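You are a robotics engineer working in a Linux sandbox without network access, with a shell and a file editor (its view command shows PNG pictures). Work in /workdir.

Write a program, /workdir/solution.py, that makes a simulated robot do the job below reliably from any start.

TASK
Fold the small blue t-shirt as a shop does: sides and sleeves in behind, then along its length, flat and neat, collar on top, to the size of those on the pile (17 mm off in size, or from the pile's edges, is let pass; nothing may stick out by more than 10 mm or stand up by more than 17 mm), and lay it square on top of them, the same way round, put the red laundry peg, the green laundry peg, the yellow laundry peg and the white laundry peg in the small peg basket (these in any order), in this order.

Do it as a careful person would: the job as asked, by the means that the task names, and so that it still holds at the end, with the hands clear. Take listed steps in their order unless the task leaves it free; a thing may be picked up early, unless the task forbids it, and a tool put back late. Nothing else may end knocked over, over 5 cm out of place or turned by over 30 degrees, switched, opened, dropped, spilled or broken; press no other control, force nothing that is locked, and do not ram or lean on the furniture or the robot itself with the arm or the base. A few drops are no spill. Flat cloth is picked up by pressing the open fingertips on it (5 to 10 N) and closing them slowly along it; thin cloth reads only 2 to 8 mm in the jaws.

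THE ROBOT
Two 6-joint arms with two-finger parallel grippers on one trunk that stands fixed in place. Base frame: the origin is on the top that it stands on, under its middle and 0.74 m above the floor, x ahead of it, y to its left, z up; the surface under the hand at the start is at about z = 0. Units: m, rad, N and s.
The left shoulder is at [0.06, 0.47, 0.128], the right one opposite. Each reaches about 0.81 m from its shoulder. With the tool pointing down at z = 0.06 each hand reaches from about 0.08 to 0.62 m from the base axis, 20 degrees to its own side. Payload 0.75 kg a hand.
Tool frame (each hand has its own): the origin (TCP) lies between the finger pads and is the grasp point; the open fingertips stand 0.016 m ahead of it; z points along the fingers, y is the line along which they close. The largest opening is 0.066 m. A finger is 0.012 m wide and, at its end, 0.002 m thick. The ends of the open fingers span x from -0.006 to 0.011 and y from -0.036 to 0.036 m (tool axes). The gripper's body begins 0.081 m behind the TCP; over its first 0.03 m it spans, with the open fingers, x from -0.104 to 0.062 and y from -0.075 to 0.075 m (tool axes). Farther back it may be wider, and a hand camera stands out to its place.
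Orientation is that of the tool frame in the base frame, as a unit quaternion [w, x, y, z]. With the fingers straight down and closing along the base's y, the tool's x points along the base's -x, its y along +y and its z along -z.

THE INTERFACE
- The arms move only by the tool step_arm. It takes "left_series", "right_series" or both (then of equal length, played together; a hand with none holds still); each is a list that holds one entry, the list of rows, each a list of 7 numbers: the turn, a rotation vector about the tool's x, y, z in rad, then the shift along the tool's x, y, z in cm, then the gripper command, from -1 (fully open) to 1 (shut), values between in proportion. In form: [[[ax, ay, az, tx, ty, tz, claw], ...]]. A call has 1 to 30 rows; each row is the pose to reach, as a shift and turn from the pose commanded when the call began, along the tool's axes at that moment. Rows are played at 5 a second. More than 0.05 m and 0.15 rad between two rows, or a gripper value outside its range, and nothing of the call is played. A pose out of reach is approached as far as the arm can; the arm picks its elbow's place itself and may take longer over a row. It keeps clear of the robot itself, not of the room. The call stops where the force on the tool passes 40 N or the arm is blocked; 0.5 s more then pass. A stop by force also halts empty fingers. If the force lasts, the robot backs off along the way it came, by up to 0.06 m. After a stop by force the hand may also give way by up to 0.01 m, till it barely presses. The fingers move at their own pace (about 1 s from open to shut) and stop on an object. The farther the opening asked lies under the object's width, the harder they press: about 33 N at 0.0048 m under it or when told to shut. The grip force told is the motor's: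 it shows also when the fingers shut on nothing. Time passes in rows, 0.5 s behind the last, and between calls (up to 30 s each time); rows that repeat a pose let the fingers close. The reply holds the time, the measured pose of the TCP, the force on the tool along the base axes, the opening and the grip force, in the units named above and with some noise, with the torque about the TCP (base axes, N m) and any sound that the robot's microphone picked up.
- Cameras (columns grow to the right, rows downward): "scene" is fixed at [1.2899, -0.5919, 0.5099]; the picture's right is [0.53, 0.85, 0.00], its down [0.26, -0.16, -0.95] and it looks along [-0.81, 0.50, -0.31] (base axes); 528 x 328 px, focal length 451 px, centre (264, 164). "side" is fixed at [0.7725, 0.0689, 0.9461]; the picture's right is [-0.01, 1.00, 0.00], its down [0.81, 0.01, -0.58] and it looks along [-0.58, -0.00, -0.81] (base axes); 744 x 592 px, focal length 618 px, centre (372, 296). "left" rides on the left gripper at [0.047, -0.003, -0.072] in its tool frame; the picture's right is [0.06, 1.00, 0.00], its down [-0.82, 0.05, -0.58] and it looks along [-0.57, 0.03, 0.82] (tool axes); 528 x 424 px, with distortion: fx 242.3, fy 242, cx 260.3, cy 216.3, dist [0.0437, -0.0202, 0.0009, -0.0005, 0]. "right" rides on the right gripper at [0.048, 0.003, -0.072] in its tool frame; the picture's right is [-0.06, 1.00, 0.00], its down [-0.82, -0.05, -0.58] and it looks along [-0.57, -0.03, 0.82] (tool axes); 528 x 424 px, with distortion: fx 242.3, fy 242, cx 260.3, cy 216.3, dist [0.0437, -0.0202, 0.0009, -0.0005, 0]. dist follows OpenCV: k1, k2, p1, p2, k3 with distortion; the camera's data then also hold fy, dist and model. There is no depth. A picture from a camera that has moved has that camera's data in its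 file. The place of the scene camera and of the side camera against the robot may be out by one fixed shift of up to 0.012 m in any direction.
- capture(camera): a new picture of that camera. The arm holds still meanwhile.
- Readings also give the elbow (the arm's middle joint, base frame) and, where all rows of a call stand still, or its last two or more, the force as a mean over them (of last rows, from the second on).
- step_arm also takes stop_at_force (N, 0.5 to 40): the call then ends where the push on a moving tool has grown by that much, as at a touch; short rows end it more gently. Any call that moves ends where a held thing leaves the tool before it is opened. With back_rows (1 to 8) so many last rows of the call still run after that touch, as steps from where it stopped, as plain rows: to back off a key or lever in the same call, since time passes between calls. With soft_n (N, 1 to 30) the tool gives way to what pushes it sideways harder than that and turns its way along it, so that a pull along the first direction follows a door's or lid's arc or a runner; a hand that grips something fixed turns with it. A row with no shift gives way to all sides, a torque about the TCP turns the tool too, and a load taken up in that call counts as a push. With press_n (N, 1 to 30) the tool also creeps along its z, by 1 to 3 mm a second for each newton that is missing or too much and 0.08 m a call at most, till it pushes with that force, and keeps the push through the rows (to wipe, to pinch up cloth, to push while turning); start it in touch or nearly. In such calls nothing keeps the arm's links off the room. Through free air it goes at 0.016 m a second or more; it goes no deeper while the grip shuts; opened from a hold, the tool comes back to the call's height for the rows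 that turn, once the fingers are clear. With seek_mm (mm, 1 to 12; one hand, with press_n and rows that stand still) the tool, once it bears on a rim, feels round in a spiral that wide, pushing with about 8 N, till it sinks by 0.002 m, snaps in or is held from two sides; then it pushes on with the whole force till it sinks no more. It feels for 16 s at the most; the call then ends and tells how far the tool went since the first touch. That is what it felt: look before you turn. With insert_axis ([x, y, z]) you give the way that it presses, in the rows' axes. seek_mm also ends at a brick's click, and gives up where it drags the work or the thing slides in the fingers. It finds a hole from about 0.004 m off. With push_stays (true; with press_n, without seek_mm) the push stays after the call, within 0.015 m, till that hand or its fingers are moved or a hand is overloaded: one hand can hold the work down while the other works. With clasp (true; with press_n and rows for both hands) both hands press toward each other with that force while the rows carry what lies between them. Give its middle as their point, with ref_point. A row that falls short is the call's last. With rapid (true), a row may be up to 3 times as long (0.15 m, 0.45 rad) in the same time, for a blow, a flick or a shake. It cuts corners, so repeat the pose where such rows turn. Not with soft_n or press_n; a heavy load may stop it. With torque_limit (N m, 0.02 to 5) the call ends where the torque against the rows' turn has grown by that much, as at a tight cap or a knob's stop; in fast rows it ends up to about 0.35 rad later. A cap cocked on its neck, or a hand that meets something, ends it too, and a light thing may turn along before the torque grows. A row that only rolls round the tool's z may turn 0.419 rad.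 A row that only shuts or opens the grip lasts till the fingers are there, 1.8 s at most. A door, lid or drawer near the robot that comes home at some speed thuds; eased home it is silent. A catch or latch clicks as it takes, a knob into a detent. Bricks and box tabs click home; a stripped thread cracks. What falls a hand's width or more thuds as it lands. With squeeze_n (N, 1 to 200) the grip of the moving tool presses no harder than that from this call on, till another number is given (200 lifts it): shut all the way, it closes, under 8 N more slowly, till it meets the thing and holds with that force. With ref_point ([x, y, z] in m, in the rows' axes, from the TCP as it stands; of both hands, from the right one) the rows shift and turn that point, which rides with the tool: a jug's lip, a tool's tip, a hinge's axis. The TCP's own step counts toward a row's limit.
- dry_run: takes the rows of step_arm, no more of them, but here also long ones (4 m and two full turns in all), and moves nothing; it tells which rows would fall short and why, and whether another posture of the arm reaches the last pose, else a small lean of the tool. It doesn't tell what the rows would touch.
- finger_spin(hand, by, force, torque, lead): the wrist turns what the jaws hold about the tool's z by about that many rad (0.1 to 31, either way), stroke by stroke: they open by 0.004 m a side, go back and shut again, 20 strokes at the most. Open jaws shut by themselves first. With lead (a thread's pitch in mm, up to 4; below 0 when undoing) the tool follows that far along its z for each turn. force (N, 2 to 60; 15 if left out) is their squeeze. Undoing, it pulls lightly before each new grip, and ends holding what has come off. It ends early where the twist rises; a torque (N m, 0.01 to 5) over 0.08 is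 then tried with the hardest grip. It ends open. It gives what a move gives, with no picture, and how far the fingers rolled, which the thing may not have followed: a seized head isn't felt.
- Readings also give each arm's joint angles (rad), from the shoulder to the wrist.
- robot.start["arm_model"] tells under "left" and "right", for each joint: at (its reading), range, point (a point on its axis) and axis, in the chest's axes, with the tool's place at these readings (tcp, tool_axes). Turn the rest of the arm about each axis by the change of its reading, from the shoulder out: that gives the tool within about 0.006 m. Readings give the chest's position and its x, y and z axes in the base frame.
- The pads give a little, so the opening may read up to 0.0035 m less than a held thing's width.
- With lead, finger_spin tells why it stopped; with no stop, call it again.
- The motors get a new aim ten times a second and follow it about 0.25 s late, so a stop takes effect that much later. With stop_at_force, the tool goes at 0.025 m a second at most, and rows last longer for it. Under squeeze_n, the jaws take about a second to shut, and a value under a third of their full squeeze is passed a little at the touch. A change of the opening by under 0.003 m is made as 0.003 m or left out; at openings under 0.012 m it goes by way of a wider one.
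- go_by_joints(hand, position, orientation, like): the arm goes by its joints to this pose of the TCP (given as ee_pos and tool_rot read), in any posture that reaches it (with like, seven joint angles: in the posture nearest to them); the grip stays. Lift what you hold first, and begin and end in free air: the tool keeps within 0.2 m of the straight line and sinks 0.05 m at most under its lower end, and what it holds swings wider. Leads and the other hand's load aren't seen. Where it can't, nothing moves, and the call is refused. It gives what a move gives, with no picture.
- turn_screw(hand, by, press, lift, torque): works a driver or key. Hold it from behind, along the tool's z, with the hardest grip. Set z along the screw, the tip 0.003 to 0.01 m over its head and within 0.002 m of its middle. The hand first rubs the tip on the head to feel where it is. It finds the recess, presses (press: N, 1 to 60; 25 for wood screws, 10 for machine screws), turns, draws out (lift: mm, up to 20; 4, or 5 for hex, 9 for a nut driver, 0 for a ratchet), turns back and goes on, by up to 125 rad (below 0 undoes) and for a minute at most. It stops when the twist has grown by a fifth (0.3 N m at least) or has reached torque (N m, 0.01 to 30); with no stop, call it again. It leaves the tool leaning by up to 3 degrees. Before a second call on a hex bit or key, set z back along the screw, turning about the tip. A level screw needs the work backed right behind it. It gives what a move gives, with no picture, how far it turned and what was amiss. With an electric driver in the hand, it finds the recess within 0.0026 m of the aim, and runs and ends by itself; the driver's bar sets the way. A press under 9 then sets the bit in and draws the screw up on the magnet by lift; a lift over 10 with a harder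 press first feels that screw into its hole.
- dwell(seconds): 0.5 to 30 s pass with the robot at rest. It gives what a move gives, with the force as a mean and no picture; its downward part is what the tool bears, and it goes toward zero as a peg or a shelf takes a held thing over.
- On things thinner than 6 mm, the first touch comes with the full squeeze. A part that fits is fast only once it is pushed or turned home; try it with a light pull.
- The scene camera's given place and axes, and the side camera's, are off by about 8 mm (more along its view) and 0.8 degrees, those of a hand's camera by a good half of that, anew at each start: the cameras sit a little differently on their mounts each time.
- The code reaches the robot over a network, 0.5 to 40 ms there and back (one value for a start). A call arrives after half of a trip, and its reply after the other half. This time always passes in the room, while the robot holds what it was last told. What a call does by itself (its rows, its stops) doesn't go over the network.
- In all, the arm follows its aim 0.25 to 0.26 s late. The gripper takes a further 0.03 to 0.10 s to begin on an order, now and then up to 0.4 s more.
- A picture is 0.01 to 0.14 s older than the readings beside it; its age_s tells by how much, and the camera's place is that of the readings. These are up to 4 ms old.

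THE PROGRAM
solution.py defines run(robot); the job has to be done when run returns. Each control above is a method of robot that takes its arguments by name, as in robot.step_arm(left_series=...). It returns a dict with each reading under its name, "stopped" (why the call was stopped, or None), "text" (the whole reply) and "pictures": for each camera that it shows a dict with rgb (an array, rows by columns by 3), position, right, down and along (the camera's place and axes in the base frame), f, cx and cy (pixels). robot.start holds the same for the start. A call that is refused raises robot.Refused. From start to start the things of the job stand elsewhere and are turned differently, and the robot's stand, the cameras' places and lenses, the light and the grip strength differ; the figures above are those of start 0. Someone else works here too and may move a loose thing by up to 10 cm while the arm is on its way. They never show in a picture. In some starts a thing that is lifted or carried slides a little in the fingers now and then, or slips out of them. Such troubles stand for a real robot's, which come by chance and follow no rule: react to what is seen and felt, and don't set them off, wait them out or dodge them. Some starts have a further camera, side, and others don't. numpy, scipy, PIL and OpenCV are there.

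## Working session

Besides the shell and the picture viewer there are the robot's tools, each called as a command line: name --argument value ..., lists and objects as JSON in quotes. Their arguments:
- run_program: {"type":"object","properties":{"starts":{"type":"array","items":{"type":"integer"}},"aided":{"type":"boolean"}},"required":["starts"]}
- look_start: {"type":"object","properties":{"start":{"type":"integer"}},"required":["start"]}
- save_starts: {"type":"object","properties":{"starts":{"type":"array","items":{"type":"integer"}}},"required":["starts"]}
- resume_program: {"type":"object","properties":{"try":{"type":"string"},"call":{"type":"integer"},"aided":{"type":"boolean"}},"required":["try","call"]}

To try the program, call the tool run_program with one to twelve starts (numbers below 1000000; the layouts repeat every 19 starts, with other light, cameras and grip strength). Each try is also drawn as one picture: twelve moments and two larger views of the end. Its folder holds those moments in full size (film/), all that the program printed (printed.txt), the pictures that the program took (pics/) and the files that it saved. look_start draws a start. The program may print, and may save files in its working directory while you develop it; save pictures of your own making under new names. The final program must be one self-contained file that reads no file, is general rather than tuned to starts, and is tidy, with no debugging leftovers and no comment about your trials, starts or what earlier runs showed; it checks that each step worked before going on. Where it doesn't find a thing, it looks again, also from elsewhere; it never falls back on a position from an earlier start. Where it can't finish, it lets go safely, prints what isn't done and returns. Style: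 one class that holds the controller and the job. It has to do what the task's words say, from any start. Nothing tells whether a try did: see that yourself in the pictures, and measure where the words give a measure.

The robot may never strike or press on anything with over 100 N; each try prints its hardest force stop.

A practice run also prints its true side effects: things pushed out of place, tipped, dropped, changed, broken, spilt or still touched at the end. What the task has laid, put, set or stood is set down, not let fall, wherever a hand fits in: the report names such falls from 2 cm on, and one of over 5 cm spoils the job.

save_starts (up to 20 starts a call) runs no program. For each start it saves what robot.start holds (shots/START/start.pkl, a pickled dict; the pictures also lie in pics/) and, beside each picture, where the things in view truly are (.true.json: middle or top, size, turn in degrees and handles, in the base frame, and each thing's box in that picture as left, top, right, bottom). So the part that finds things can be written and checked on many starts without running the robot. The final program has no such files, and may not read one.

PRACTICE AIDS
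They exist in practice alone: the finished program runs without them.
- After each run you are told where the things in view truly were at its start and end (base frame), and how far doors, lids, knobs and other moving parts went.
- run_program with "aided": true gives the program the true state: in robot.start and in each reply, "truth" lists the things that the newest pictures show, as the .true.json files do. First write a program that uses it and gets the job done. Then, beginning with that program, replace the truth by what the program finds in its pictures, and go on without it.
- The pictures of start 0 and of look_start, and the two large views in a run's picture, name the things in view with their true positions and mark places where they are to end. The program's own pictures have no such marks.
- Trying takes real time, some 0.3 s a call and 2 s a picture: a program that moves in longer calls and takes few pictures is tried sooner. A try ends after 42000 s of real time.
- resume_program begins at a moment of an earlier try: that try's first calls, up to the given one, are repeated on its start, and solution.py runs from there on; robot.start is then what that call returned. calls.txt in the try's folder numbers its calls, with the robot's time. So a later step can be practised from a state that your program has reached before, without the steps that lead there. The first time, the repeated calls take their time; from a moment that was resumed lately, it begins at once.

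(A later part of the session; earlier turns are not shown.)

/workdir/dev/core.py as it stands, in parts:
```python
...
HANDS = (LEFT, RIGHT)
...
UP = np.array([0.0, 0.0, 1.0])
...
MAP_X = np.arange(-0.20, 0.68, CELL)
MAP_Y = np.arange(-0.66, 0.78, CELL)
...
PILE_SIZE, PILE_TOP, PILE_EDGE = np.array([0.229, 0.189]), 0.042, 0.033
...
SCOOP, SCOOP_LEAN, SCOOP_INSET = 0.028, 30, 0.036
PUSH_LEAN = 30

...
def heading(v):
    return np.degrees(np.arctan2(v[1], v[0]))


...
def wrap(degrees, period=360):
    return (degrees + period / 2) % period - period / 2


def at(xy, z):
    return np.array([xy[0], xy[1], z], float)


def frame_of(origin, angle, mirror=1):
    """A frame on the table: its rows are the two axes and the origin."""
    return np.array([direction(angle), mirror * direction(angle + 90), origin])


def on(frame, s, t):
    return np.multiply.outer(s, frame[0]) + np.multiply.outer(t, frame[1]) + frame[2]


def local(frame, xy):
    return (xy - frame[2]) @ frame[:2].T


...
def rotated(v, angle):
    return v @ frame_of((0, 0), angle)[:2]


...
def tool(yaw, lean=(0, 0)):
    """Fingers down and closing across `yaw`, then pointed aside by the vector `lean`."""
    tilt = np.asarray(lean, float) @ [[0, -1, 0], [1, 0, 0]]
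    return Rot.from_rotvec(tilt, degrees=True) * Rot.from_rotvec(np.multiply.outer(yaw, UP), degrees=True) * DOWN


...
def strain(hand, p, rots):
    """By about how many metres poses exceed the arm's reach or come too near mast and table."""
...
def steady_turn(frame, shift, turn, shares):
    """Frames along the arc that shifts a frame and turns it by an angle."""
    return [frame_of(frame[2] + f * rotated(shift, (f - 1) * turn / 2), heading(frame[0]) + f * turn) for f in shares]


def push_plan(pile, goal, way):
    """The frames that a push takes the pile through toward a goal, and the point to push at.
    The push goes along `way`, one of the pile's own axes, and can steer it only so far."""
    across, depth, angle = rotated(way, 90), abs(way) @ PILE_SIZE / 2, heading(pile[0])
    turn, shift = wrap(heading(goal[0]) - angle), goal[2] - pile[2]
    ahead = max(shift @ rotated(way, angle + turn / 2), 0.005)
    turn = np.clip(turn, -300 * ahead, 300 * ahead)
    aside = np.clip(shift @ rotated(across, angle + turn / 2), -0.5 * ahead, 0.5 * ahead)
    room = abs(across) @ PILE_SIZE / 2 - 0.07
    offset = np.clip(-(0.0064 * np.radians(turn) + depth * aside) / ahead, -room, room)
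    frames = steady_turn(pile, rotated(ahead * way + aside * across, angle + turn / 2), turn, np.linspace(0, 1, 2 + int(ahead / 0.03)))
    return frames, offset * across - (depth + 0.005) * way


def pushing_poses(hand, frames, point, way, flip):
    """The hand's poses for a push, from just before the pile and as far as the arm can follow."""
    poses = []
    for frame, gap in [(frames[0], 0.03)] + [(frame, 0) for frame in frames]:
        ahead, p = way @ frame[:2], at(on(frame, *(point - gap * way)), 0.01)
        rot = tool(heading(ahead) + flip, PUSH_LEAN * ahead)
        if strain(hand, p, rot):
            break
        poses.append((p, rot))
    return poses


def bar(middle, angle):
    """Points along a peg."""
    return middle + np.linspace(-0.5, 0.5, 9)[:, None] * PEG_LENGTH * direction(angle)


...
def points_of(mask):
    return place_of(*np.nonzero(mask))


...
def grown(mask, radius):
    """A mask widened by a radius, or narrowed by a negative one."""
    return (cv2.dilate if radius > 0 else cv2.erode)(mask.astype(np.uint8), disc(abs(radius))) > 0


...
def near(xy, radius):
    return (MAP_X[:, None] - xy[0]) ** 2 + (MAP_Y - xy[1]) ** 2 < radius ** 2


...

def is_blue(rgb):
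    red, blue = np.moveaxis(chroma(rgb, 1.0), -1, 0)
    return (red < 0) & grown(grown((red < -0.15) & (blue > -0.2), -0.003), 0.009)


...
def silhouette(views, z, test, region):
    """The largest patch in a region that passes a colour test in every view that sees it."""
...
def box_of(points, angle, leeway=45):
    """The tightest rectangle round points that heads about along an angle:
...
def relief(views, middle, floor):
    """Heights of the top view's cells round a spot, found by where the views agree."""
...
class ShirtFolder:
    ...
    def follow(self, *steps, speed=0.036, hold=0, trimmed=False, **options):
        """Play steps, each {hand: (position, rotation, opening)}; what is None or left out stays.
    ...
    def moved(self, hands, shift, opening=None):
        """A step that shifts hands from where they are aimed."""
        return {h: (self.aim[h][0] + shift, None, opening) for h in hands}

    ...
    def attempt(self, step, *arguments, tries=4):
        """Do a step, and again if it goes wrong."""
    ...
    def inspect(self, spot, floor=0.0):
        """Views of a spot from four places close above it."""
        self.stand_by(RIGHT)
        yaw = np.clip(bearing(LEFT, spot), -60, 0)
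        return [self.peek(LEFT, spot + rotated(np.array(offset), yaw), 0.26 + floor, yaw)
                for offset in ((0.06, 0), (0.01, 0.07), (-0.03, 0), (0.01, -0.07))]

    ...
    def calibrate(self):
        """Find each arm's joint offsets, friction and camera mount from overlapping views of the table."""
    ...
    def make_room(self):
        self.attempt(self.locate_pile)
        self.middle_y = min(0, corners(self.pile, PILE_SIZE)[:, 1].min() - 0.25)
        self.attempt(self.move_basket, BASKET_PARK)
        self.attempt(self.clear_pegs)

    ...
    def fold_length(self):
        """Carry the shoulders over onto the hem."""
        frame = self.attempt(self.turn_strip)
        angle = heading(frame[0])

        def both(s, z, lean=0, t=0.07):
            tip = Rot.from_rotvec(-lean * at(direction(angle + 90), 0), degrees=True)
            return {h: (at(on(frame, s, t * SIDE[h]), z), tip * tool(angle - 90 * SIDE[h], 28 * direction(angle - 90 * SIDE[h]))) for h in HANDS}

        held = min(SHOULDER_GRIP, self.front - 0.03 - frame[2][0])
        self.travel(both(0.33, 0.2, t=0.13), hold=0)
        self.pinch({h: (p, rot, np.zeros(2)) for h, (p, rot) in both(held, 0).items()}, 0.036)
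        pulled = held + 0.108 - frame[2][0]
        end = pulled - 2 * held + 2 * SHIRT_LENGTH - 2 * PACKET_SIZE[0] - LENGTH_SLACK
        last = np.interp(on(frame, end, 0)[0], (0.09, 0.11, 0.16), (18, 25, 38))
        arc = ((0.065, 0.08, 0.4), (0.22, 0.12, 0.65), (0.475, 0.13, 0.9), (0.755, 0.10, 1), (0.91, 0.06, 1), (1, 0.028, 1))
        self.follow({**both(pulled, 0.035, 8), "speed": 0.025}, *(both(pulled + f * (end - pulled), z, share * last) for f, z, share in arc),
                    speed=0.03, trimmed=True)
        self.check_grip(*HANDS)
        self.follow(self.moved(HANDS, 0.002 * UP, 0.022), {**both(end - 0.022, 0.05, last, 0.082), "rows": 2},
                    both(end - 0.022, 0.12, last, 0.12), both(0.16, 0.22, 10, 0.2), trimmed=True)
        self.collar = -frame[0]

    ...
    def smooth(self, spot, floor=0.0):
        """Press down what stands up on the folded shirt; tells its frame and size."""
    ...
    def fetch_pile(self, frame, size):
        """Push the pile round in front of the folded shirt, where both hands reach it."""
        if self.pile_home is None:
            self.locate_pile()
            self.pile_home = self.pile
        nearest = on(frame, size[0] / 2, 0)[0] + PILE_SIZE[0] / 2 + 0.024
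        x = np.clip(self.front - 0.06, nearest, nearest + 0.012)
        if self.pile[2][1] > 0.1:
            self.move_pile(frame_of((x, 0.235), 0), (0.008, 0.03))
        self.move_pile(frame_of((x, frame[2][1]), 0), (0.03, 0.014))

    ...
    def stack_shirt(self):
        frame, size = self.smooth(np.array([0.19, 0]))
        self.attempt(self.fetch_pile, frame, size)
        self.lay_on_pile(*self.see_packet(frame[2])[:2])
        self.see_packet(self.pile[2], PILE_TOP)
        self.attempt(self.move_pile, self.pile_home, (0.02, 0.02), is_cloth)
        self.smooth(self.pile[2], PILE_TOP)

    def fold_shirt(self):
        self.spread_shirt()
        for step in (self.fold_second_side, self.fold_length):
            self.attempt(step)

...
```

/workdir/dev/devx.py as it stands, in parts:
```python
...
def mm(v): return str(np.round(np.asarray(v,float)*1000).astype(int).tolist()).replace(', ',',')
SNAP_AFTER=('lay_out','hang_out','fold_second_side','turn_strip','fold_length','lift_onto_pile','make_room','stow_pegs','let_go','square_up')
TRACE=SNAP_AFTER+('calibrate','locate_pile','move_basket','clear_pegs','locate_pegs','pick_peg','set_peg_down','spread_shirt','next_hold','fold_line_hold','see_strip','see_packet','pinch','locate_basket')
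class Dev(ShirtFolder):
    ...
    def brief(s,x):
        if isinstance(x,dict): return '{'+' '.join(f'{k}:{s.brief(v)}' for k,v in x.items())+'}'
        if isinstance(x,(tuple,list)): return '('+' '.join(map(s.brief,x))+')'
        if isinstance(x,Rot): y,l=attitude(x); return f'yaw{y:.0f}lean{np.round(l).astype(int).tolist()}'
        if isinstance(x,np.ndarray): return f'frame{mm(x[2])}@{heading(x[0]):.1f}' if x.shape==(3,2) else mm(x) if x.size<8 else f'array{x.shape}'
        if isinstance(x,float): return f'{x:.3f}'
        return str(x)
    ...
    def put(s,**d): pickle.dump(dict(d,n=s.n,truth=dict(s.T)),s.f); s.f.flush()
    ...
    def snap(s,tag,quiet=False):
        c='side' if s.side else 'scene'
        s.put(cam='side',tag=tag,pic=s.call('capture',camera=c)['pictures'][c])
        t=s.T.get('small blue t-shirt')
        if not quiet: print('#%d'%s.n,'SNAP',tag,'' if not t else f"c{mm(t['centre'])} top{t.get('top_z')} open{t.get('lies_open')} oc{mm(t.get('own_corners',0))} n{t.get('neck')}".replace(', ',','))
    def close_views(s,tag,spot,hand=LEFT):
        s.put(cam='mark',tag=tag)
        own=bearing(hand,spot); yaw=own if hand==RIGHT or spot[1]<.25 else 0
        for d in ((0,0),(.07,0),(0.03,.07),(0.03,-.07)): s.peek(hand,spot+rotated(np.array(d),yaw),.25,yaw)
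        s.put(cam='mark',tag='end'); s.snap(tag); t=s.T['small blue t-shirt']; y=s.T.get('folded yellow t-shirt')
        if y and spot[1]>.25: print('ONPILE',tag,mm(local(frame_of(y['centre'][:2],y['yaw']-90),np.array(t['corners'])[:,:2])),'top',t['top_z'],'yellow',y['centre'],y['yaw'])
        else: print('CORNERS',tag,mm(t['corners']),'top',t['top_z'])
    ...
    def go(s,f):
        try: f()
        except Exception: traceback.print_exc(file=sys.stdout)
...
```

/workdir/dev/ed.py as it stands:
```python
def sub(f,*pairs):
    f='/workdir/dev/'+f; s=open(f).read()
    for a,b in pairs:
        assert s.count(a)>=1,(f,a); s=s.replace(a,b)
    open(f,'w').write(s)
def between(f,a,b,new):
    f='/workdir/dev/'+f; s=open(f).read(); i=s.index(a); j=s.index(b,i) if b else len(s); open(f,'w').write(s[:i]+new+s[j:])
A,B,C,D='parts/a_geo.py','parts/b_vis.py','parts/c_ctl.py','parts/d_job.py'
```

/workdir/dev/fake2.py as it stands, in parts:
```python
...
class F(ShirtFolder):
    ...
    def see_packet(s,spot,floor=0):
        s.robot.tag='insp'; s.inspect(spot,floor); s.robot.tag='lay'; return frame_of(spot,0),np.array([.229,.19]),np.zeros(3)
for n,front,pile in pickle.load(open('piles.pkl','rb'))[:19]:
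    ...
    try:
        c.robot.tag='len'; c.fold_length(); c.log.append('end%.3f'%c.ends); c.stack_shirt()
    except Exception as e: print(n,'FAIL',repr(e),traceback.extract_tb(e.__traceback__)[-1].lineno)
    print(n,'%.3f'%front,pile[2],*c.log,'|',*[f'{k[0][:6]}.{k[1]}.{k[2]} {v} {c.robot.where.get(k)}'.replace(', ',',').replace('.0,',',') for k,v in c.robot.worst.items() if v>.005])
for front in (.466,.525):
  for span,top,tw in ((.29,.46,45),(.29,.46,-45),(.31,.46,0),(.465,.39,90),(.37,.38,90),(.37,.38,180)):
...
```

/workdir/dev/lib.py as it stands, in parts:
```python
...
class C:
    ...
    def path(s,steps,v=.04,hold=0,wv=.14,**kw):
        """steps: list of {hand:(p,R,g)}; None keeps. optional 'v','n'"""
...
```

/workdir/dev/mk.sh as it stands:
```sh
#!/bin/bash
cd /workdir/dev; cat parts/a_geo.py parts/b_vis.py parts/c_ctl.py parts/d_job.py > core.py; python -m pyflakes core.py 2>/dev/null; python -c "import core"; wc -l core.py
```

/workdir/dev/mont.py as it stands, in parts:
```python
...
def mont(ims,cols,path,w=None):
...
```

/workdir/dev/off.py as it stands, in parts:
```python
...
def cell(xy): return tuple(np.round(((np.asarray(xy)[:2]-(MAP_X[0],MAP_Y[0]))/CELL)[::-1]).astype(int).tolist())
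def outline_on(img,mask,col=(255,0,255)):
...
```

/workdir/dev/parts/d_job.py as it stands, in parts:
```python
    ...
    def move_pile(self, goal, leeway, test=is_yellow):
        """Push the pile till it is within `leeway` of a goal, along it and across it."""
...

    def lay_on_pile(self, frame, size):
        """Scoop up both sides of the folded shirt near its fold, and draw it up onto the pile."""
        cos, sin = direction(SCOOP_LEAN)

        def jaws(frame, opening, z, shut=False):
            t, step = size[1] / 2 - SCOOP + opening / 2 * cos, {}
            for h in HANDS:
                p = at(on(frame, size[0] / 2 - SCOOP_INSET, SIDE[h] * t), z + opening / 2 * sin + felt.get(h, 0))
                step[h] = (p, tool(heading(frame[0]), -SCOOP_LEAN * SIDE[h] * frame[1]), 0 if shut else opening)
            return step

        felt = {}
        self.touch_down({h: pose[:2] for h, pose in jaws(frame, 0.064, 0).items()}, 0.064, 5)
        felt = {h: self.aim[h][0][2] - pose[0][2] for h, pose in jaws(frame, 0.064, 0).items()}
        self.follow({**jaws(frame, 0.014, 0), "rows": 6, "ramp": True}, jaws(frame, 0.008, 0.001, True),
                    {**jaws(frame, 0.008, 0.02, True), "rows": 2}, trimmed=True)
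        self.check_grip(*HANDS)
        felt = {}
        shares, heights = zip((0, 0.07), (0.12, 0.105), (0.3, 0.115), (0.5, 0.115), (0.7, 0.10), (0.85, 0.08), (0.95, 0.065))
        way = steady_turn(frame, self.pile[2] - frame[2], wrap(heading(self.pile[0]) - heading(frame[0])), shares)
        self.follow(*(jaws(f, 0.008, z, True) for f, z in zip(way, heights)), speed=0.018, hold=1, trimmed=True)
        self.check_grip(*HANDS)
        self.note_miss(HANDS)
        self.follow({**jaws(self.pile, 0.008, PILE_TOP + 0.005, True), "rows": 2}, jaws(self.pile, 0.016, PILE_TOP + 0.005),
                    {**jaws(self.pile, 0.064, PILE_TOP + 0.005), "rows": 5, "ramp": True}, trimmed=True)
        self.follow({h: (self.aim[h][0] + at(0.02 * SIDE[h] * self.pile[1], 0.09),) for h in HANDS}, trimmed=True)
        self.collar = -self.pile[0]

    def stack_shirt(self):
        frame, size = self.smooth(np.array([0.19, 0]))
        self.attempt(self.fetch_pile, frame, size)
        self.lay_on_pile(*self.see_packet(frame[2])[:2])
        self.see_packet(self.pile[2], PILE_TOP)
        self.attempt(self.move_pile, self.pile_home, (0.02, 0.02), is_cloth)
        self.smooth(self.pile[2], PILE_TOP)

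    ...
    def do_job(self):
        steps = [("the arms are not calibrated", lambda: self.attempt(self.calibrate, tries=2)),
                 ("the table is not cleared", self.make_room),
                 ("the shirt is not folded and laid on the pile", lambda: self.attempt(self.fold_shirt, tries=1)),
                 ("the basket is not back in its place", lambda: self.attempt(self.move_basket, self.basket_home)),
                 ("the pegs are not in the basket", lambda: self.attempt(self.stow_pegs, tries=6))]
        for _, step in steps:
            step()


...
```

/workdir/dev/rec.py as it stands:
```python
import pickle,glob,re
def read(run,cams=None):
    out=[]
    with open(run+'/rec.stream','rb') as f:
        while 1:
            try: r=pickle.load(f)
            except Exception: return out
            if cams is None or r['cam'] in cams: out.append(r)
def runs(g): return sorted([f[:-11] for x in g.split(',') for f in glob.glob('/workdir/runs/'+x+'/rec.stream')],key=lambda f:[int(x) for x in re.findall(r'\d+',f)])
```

```bash
cd /workdir/dev; cat > t.py <<'E'
from ed import *
between(A,'def push_plan','def bar(','''def push_plan(pile, goal, way):
    """The frames that a push takes the pile through toward a goal, and the point to push at.
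    The push goes along `way`, one of the pile's own axes, and can steer it only so far."""
    across, depth, angle = rotated(way, 90), abs(way) @ PILE_SIZE / 2, heading(pile[0])
    shift, onward = goal[2] - pile[2], way @ goal[:2]
    turn = np.clip(wrap(heading(goal[0]) - angle), *np.array([-300, 300]) * (shift @ onward))
    slant = np.clip(wrap(heading(shift) - heading(way) - angle - turn / 2), -27, 27)
    course = rotated(way, angle + turn / 2 + slant)
    length, room = shift @ onward / (course @ onward), abs(across) @ PILE_SIZE / 2 - 0.07
    offset = np.clip(-0.0064 * np.radians(turn) / length - depth * np.tan(np.radians(slant)), -room, room)
    return steady_turn(pile, length * course, turn, np.linspace(0, 1, 2 + int(length / 0.03))), offset * across - (depth + 0.005) * way


def pushing_poses(hand, frames, point, way, flip):
    """The hand's poses for a push, from just before the pile and as far as the arm can follow."""
    poses = []
    for frame, gap in [(frames[0], 0.028)] + [(frame, 0) for frame in frames]:
        ahead, p = way @ frame[:2], at(on(frame, *(point - gap * way)), 0.01)
        rots = tool(np.full(len(PUSH_LEANS), heading(ahead) + flip), np.outer(PUSH_LEANS, ahead))
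        easy = np.flatnonzero(strain(hand, p, rots) == 0)
        if not len(easy):
            break
        poses.append((p, rots[int(easy[0])]))
    return poses


''')
sub(A,('PUSH_LEAN = 30','PUSH_LEANS = (30, 34, 26, 38, 22, 42, 46, 50, 18)'))
sub(D,('pulled = held + 0.108 - frame[2][0]','pulled = held + np.clip(self.front - 0.362, 0.104, 0.122) - frame[2][0]'),
('''PILE_SIZE[0] / 2 + 0.024
        x = np.clip(self.front - 0.06, nearest, nearest + 0.012)''','''PILE_SIZE[0] / 2 + 0.02
        x = np.clip(self.front - 0.075, nearest, nearest + 0.01)'''),('np.array([0.19, 0])','np.array([0.175, 0])'))
sub('fake2.py',("return frame_of(spot,0)","return frame_of(spot if floor else (s.ends0+.062,0),0)"),("c.log.append('end%.3f'%c.ends);","c.log.append('end%.3f'%c.ends); c.ends0=c.ends+.008*(front>.48);"),("for front in (.466,.525):","for front in ():"))
E
python t.py; bash mk.sh; python fake2.py | uniq
```

```text
1477 core.py
38 0.513 [0.305 0.524] end0.109 L[44,24]@0 L[44,0]@0 R[38,25]@2 L[31,52]@3 |
39 0.522 [0.319 0.43 ] end0.109 L[43,24]@0 L[44,24]@0 L[44,0]@0 R[38,23]@2 L[32,43]@3 | push.l.span 0.008 ([0.41,0.1,0.12],[-42,-16,15.0])
40 0.508 [0.303 0.54 ] end0.109 L[37,24]@-0 L[43,24]@-0 L[43,0]@-0 R[33,30]@-17 L[32,53]@-30 |
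move_pile: the pile's side is out of reach
41 FAIL Hitch("the pile's side is out of reach") 1128
41 0.513 [0.353 0.476] end0.109 L[44,24]@0 L[44,0]@0 R[41,20]@5 |
43 0.513 [0.299 0.367] end0.109 L[37,24]@0 L[44,24]@0 L[44,0]@0 R[34,26]@-0 L[30,37]@-0 |
44 0.519 [0.308 0.573] end0.109 L[39,24]@0 L[44,24]@0 L[44,0]@0 R[33,31]@-15 L[31,57]@-27 |
45 0.513 [0.328 0.399] end0.109 L[41,24]@-0 L[44,24]@-0 L[44,0]@-0 R[37,26]@-1 L[33,40]@-1 |
46 0.472 [0.301 0.394] end0.101 L[38,24]@0 L[41,24]@0 L[41,0]@0 R[33,28]@-1 L[30,39]@-2 |
move_pile: the pile's side is out of reach
47 FAIL Hitch("the pile's side is out of reach") 1128
47 0.522 [0.338 0.58 ] end0.109 L[44,24]@0 L[44,0]@0 R[42,21]@5 |
48 0.520 [0.323 0.539] end0.109 L[42,24]@0 L[44,24]@0 L[44,0]@0 R[35,28]@-11 L[32,54]@-20 |
move_pile: the pile's side is out of reach
49 FAIL Hitch("the pile's side is out of reach") 1128
49 0.525 [0.304 0.464] end0.109 L[44,24]@0 L[44,0]@0 R[40,20]@8 |
50 0.519 [0.321 0.523] end0.109 L[44,24]@0 L[44,0]@0 R[39,23]@-0 L[32,52]@-0 | push.l.span 0.006 ([0.41,0.1,0.12],[136,-16,15.0])
51 0.525 [0.355 0.496] end0.109 L[44,24]@0 L[44,0]@0 R[40,23]@1 L[36,50]@2 |
52 0.517 [0.311 0.584] end0.109 L[44,24]@-0 L[44,0]@-0 R[37,26]@-3 L[31,58]@-6 |
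53 0.466 [0.3   0.399] end0.101 L[37,24]@0 L[41,24]@0 L[41,0]@0 R[33,28]@-4 L[30,40]@-5 |
54 0.516 [0.309 0.402] end0.109 L[37,24]@0 L[44,24]@0 L[44,0]@0 R[33,29]@-10 L[31,40]@-14 |
move_pile: the pile's side is out of reach
55 FAIL Hitch("the pile's side is out of reach") 1128
55 0.522 [0.33  0.587] end0.109 L[44,24]@0 L[44,0]@0 R[43,18]@6 |
56 0.519 [0.26  0.315] end0.109 L[29,24]@0 L[44,24]@0 L[44,0]@0 R[31,31]@-10 L[26,32]@-10 |
57 0.513 [0.307 0.526] end0.109 L[44,24]@0 L[44,0]@0 R[39,22]@2 L[31,53]@5 | push.l.span 0.009 ([0.41,0.1,0.12],[-41,-14,12.0])
```

```bash
cd /workdir/dev; cat > t.py <<'E'
from ed import *
sub(D,('''        self.attempt(self.move_pile, self.pile_home, (0.02, 0.02), is_cloth)
''','''        self.attempt(self.return_pile)
'''),('''    def lay_on_pile''','''    def return_pile(self):
        if self.pile[2][1] < 0.2:
            self.move_pile(frame_of((0.33, 0.25), 0), (0.08, 0.04), is_cloth)
        self.move_pile(self.pile_home, (0.02, 0.02), is_cloth)

    def lay_on_pile'''))
sub('devx.py',("'lift_onto_pile','make_room'","'lay_on_pile','fetch_pile','return_pile','smooth','make_room'"),("'pinch','locate_basket')","'pinch','locate_basket','push_pile')"),
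("    def close_views(","""    def inspect(s,spot,floor=0.):
        s.count['insp']=i=s.count.get('insp',0)+1; tag=('stack' if floor else 'packet')+str(i)
        s.put(cam='mark',tag=tag); v=super().inspect(spot,floor); s.put(cam='mark',tag='end'); s.snap(tag,quiet=True); s.measure(tag,floor); return v
    def measure(s,tag,floor):
        t=s.T.get('small blue t-shirt'); y=s.T.get('folded yellow t-shirt'); c=s.T.get('folded cream t-shirt')
        if not t: return
        if y and floor:
            f=frame_of(y['centre'][:2],y['yaw']-90); print('ONPILE',tag,mm(local(f,np.array(t['corners'])[:,:2])),'neck',mm(local(f,np.array(t['neck'][:2]))),'top',t['top_z'],'yellow',y['centre'],y['yaw'],'cream',c and (mm(local(f,np.array(c['centre'][:2]))),c['yaw']-y['yaw']))
        else: print('CORNERS',tag,mm(t['corners']),'top',t['top_z'])
    def close_views("""),
("        if isinstance(x,np.ndarray): return","        if isinstance(x,np.ndarray) and x.shape==(len(MAP_X),len(MAP_Y)) and x.dtype!=bool: return 'heights'+mm(np.nanpercentile(x,[10,50,90,99,100]))\n        if callable(x): return x.__name__\n        if isinstance(x,np.ndarray): return"))
sub('parts/d_job.py',('''                 ("the basket is not back''','''                 ("the basket is not back'''))
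E
python t.py; bash mk.sh; python fake2.py | uniq | cut -c1-200; cat > t1.py <<'E'
import sys; sys.path.insert(0,'/workdir/dev')
from off import *
import rec as REC
ims=[]
for run in REC.runs('023_start57,023_start60'):
    cur=None; G={}
    for r in REC.read(run,('mark','view')):
        if r['cam']=='mark': cur=r['tag']
        elif cur!='end' and cur: G.setdefault(cur,[]).append(r['pic'])
    for t,V in G.items():
        fl=.042*(t=='stack'); m=silhouette(V,fl+.015,is_blue,near((.25,0) if not fl else (.33,.5),.22)); f,size=box_of(points_of(m),0); t0=time.time()
        H=np.where(grown(m,-.012),relief(V,f[2],fl),np.nan)-fl; print(run[-2:],t,f[2],size,np.nanpercentile(H,[10,50,90,99,100]),np.isfinite(H).sum()/grown(m,-.012).sum(),time.time()-t0)
        a,b=cell(f[2]-.15),cell(f[2]+.15); col=cv2.applyColorMap(np.clip(np.nan_to_num(H)/.05*255,0,255).astype(np.uint8),cv2.COLORMAP_TURBO); outline_on(col,m); ims.append(col[a[1]:b[1],a[0]:b[0]])
mont(ims,6,'/workdir/dev/a.png')
E
python t1.py
```

```text
1482 core.py
38 0.513 [0.305 0.524] end0.109 L[44,24]@0 L[44,0]@0 R[33,25]@0 L[31,52]@4 |
39 0.522 [0.319 0.43 ] end0.109 L[43,24]@0 L[44,24]@0 L[44,0]@0 R[33,25]@0 L[32,43]@3 |
40 0.508 [0.303 0.54 ] end0.109 L[37,24]@-0 L[43,24]@-0 L[43,0]@-0 R[33,25]@-0 L[30,54]@-30 |
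41 0.513 [0.353 0.476] end0.109 L[44,24]@0 L[44,0]@0 R[33,25]@0 L[35,48]@11 |
43 0.513 [0.299 0.367] end0.109 L[37,24]@0 L[44,24]@0 L[44,0]@0 R[33,25]@0 L[30,37]@-0 |
44 0.519 [0.308 0.573] end0.109 L[39,24]@0 L[44,24]@0 L[44,0]@0 R[33,25]@0 L[31,57]@-26 |
45 0.513 [0.328 0.399] end0.109 L[41,24]@-0 L[44,24]@-0 L[44,0]@-0 R[33,25]@-0 L[33,40]@-2 |
46 0.472 [0.301 0.394] end0.101 L[38,24]@0 L[41,24]@0 L[41,0]@0 R[33,25]@0 L[30,39]@-2 |
47 0.522 [0.338 0.58 ] end0.109 L[44,24]@0 L[44,0]@0 R[33,25]@0 L[34,58]@14 |
48 0.520 [0.323 0.539] end0.109 L[42,24]@0 L[44,24]@0 L[44,0]@0 R[33,25]@0 L[32,54]@-20 |
49 0.525 [0.304 0.464] end0.109 L[44,24]@0 L[44,0]@0 R[33,25]@0 L[30,46]@18 |
50 0.519 [0.321 0.523] end0.109 L[44,24]@0 L[44,0]@0 R[33,25]@0 L[32,52]@-0 |
51 0.525 [0.355 0.496] end0.109 L[44,24]@0 L[44,0]@0 R[33,25]@0 L[36,50]@2 |
52 0.517 [0.311 0.584] end0.109 L[44,24]@-0 L[44,0]@-0 R[33,25]@-0 L[31,58]@-6 |
53 0.466 [0.3   0.399] end0.101 L[37,24]@0 L[41,24]@0 L[41,0]@0 R[33,25]@0 L[30,40]@-5 |
54 0.516 [0.309 0.402] end0.109 L[37,24]@0 L[44,24]@0 L[44,0]@0 R[33,25]@0 L[31,40]@-14 |
55 0.522 [0.33  0.587] end0.109 L[44,24]@0 L[44,0]@0 R[33,25]@0 L[33,59]@20 |
56 0.519 [0.26  0.315] end0.109 L[29,24]@0 L[44,24]@0 L[44,0]@0 R[33,25]@0 L[31,31]@-10 L[26,32]@-10 |
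57 0.513 [0.307 0.526] end0.109 L[44,24]@0 L[44,0]@0 R[33,25]@0 L[31,53]@5 |
57 packet [0.236 0.009] [0.235 0.199] [0.019 0.027 0.034 0.041 0.042] 0.9345337706673806 0.6569843292236328
57 patted [0.234 0.01 ] [0.239 0.198] [0.018 0.027 0.034 0.041 0.042] 0.9304696750427576 0.6396591663360596
57 stack [0.315 0.529] [0.227 0.199] [0.022 0.029 0.037 0.046 0.046] 1.0 0.6285285949707031
60 packet [ 0.239 -0.004] [0.222 0.201] [0.018 0.029 0.033 0.037 0.039] 0.9746645397391386 0.6444127559661865
60 patted [ 0.237 -0.005] [0.226 0.201] [0.019 0.027 0.033 0.036 0.039] 0.9740975475337559 0.6584117412567139
60 stack [0.359 0.482] [0.216 0.199] [0.021 0.027 0.039 0.045 0.045] 1.0 0.6296918392181396
```

View /workdir/dev/a.png

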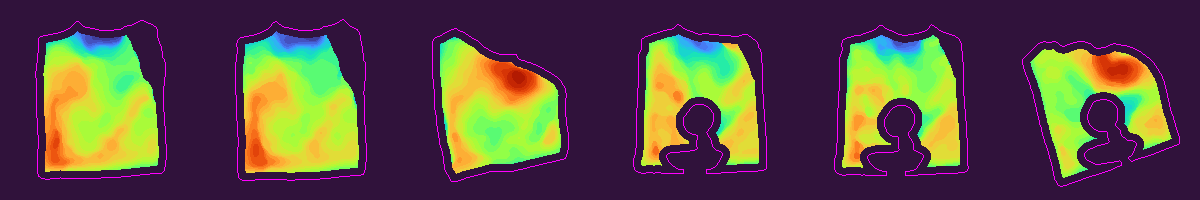

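```bash
cd /workdir/dev; cat > t.py <<'E'
from ed import *
sub(B,('''def is_blue(rgb):
''','''def is_blue(rgb):
    """The blue shirt, with the red of its print."""
'''),("return (red < 0) & grown(grown((red < -0.15) & (blue > -0.2), -0.003), 0.009)","return (red < 0) & grown(grown((red < -0.15) & (blue > -0.2), -0.003), 0.009) | grown(grown((red > 0.65) & (blue > -0.15), -0.003), 0.006)"))
E
python t.py; bash mk.sh; python t1.py | cut -c1-120; cat > /workdir/solution.py <<'E'
import sys; sys.path.insert(0,'/workdir/dev')
from devx import *
class X(Dev):
    def pinch(s,g,opening=.034):
        super().pinch(g,opening)
        if opening in(.038,.052):
            s.follow(s.moved(HANDS,.05*UP),trimmed=True); s.count['fp']=i=s.count.get('fp',0)+1; s.snap(f'fp{i}',quiet=True)
    def follow(s,*st,**k):
        super().follow(*st,**k)
        if s.laying: s.laying+=1; s.snap(f'T{s.laying}',quiet=True)
    laying=0
    def lay_on_pile(s,*a):
        s.laying=1
        try: super().lay_on_pile(*a)
        finally: s.laying=0
def run(robot):
    c=X(robot); c.hem_sweep=c.start%2==1
    def job(): c.calibrate(); c.make_room(); c.fold_shirt(); c.stack_shirt()
    c.go(job)
E
```

```text
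1483 core.py
57 packet [0.236 0.009] [0.235 0.199] [0.019 0.027 0.034 0.041 0.042] 0.9345337706673806 0.6712877750396729
57 patted [0.234 0.01 ] [0.239 0.198] [0.018 0.027 0.034 0.041 0.042] 0.9304696750427576 0.6857819557189941
57 stack [0.315 0.529] [0.227 0.199] [0.022 0.029 0.037 0.046 0.046] 1.0 0.6485428810119629
60 packet [ 0.239 -0.002] [0.222 0.2  ] [0.018 0.029 0.033 0.036 0.039] 0.9802472748555124 0.6712825298309326
60 patted [ 0.237 -0.004] [0.225 0.201] [0.019 0.027 0.032 0.036 0.039] 0.9798196650923143 0.6664996147155762
60 stack [0.359 0.481] [0.216 0.2  ] [0.017 0.026 0.036 0.045 0.045] 1.0 0.647676944732666
```

run_program --starts '[62,63,64,65,66,67,68,69,70,71,72,73]' --aided true

```text
start 62: the simulator could not run this start; take another

start 63: the simulator could not run this start; take another

start 64: the simulator could not run this start; take another

start 65: the simulator could not run this start; take another

start 66: the simulator could not run this start; take another

start 67: the simulator could not run this start; take another

start 68: the simulator could not run this start; take another

start 69: the simulator could not run this start; take another

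start 70: the simulator could not run this start; take another

start 71: the simulator could not run this start; take another

start 72: the simulator could not run this start; take another

start 73: the simulator could not run this start; take another
```

```bash
cd /workdir; ls; ls runs | tail -20; cat solution.py
```

```text
dev
pics
runs
shots
solution.py
start0
022_start42
022_start43
022_start44
022_start45
022_start46
022_start47
022_start48
022_start49
023_start50
023_start51
023_start52
023_start53
023_start54
023_start55
023_start56
023_start57
023_start58
023_start59
023_start60
023_start61
import sys; sys.path.insert(0,'/workdir/dev')
from devx import *
class X(Dev):
    def pinch(s,g,opening=.034):
        super().pinch(g,opening)
        if opening in(.038,.052):
            s.follow(s.moved(HANDS,.05*UP),trimmed=True); s.count['fp']=i=s.count.get('fp',0)+1; s.snap(f'fp{i}',quiet=True)
    def follow(s,*st,**k):
        super().follow(*st,**k)
        if s.laying: s.laying+=1; s.snap(f'T{s.laying}',quiet=True)
    laying=0
    def lay_on_pile(s,*a):
        s.laying=1
        try: super().lay_on_pile(*a)
        finally: s.laying=0
def run(robot):
    c=X(robot); c.hem_sweep=c.start%2==1
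    def job(): c.calibrate(); c.make_room(); c.fold_shirt(); c.stack_shirt()
    c.go(job)
```

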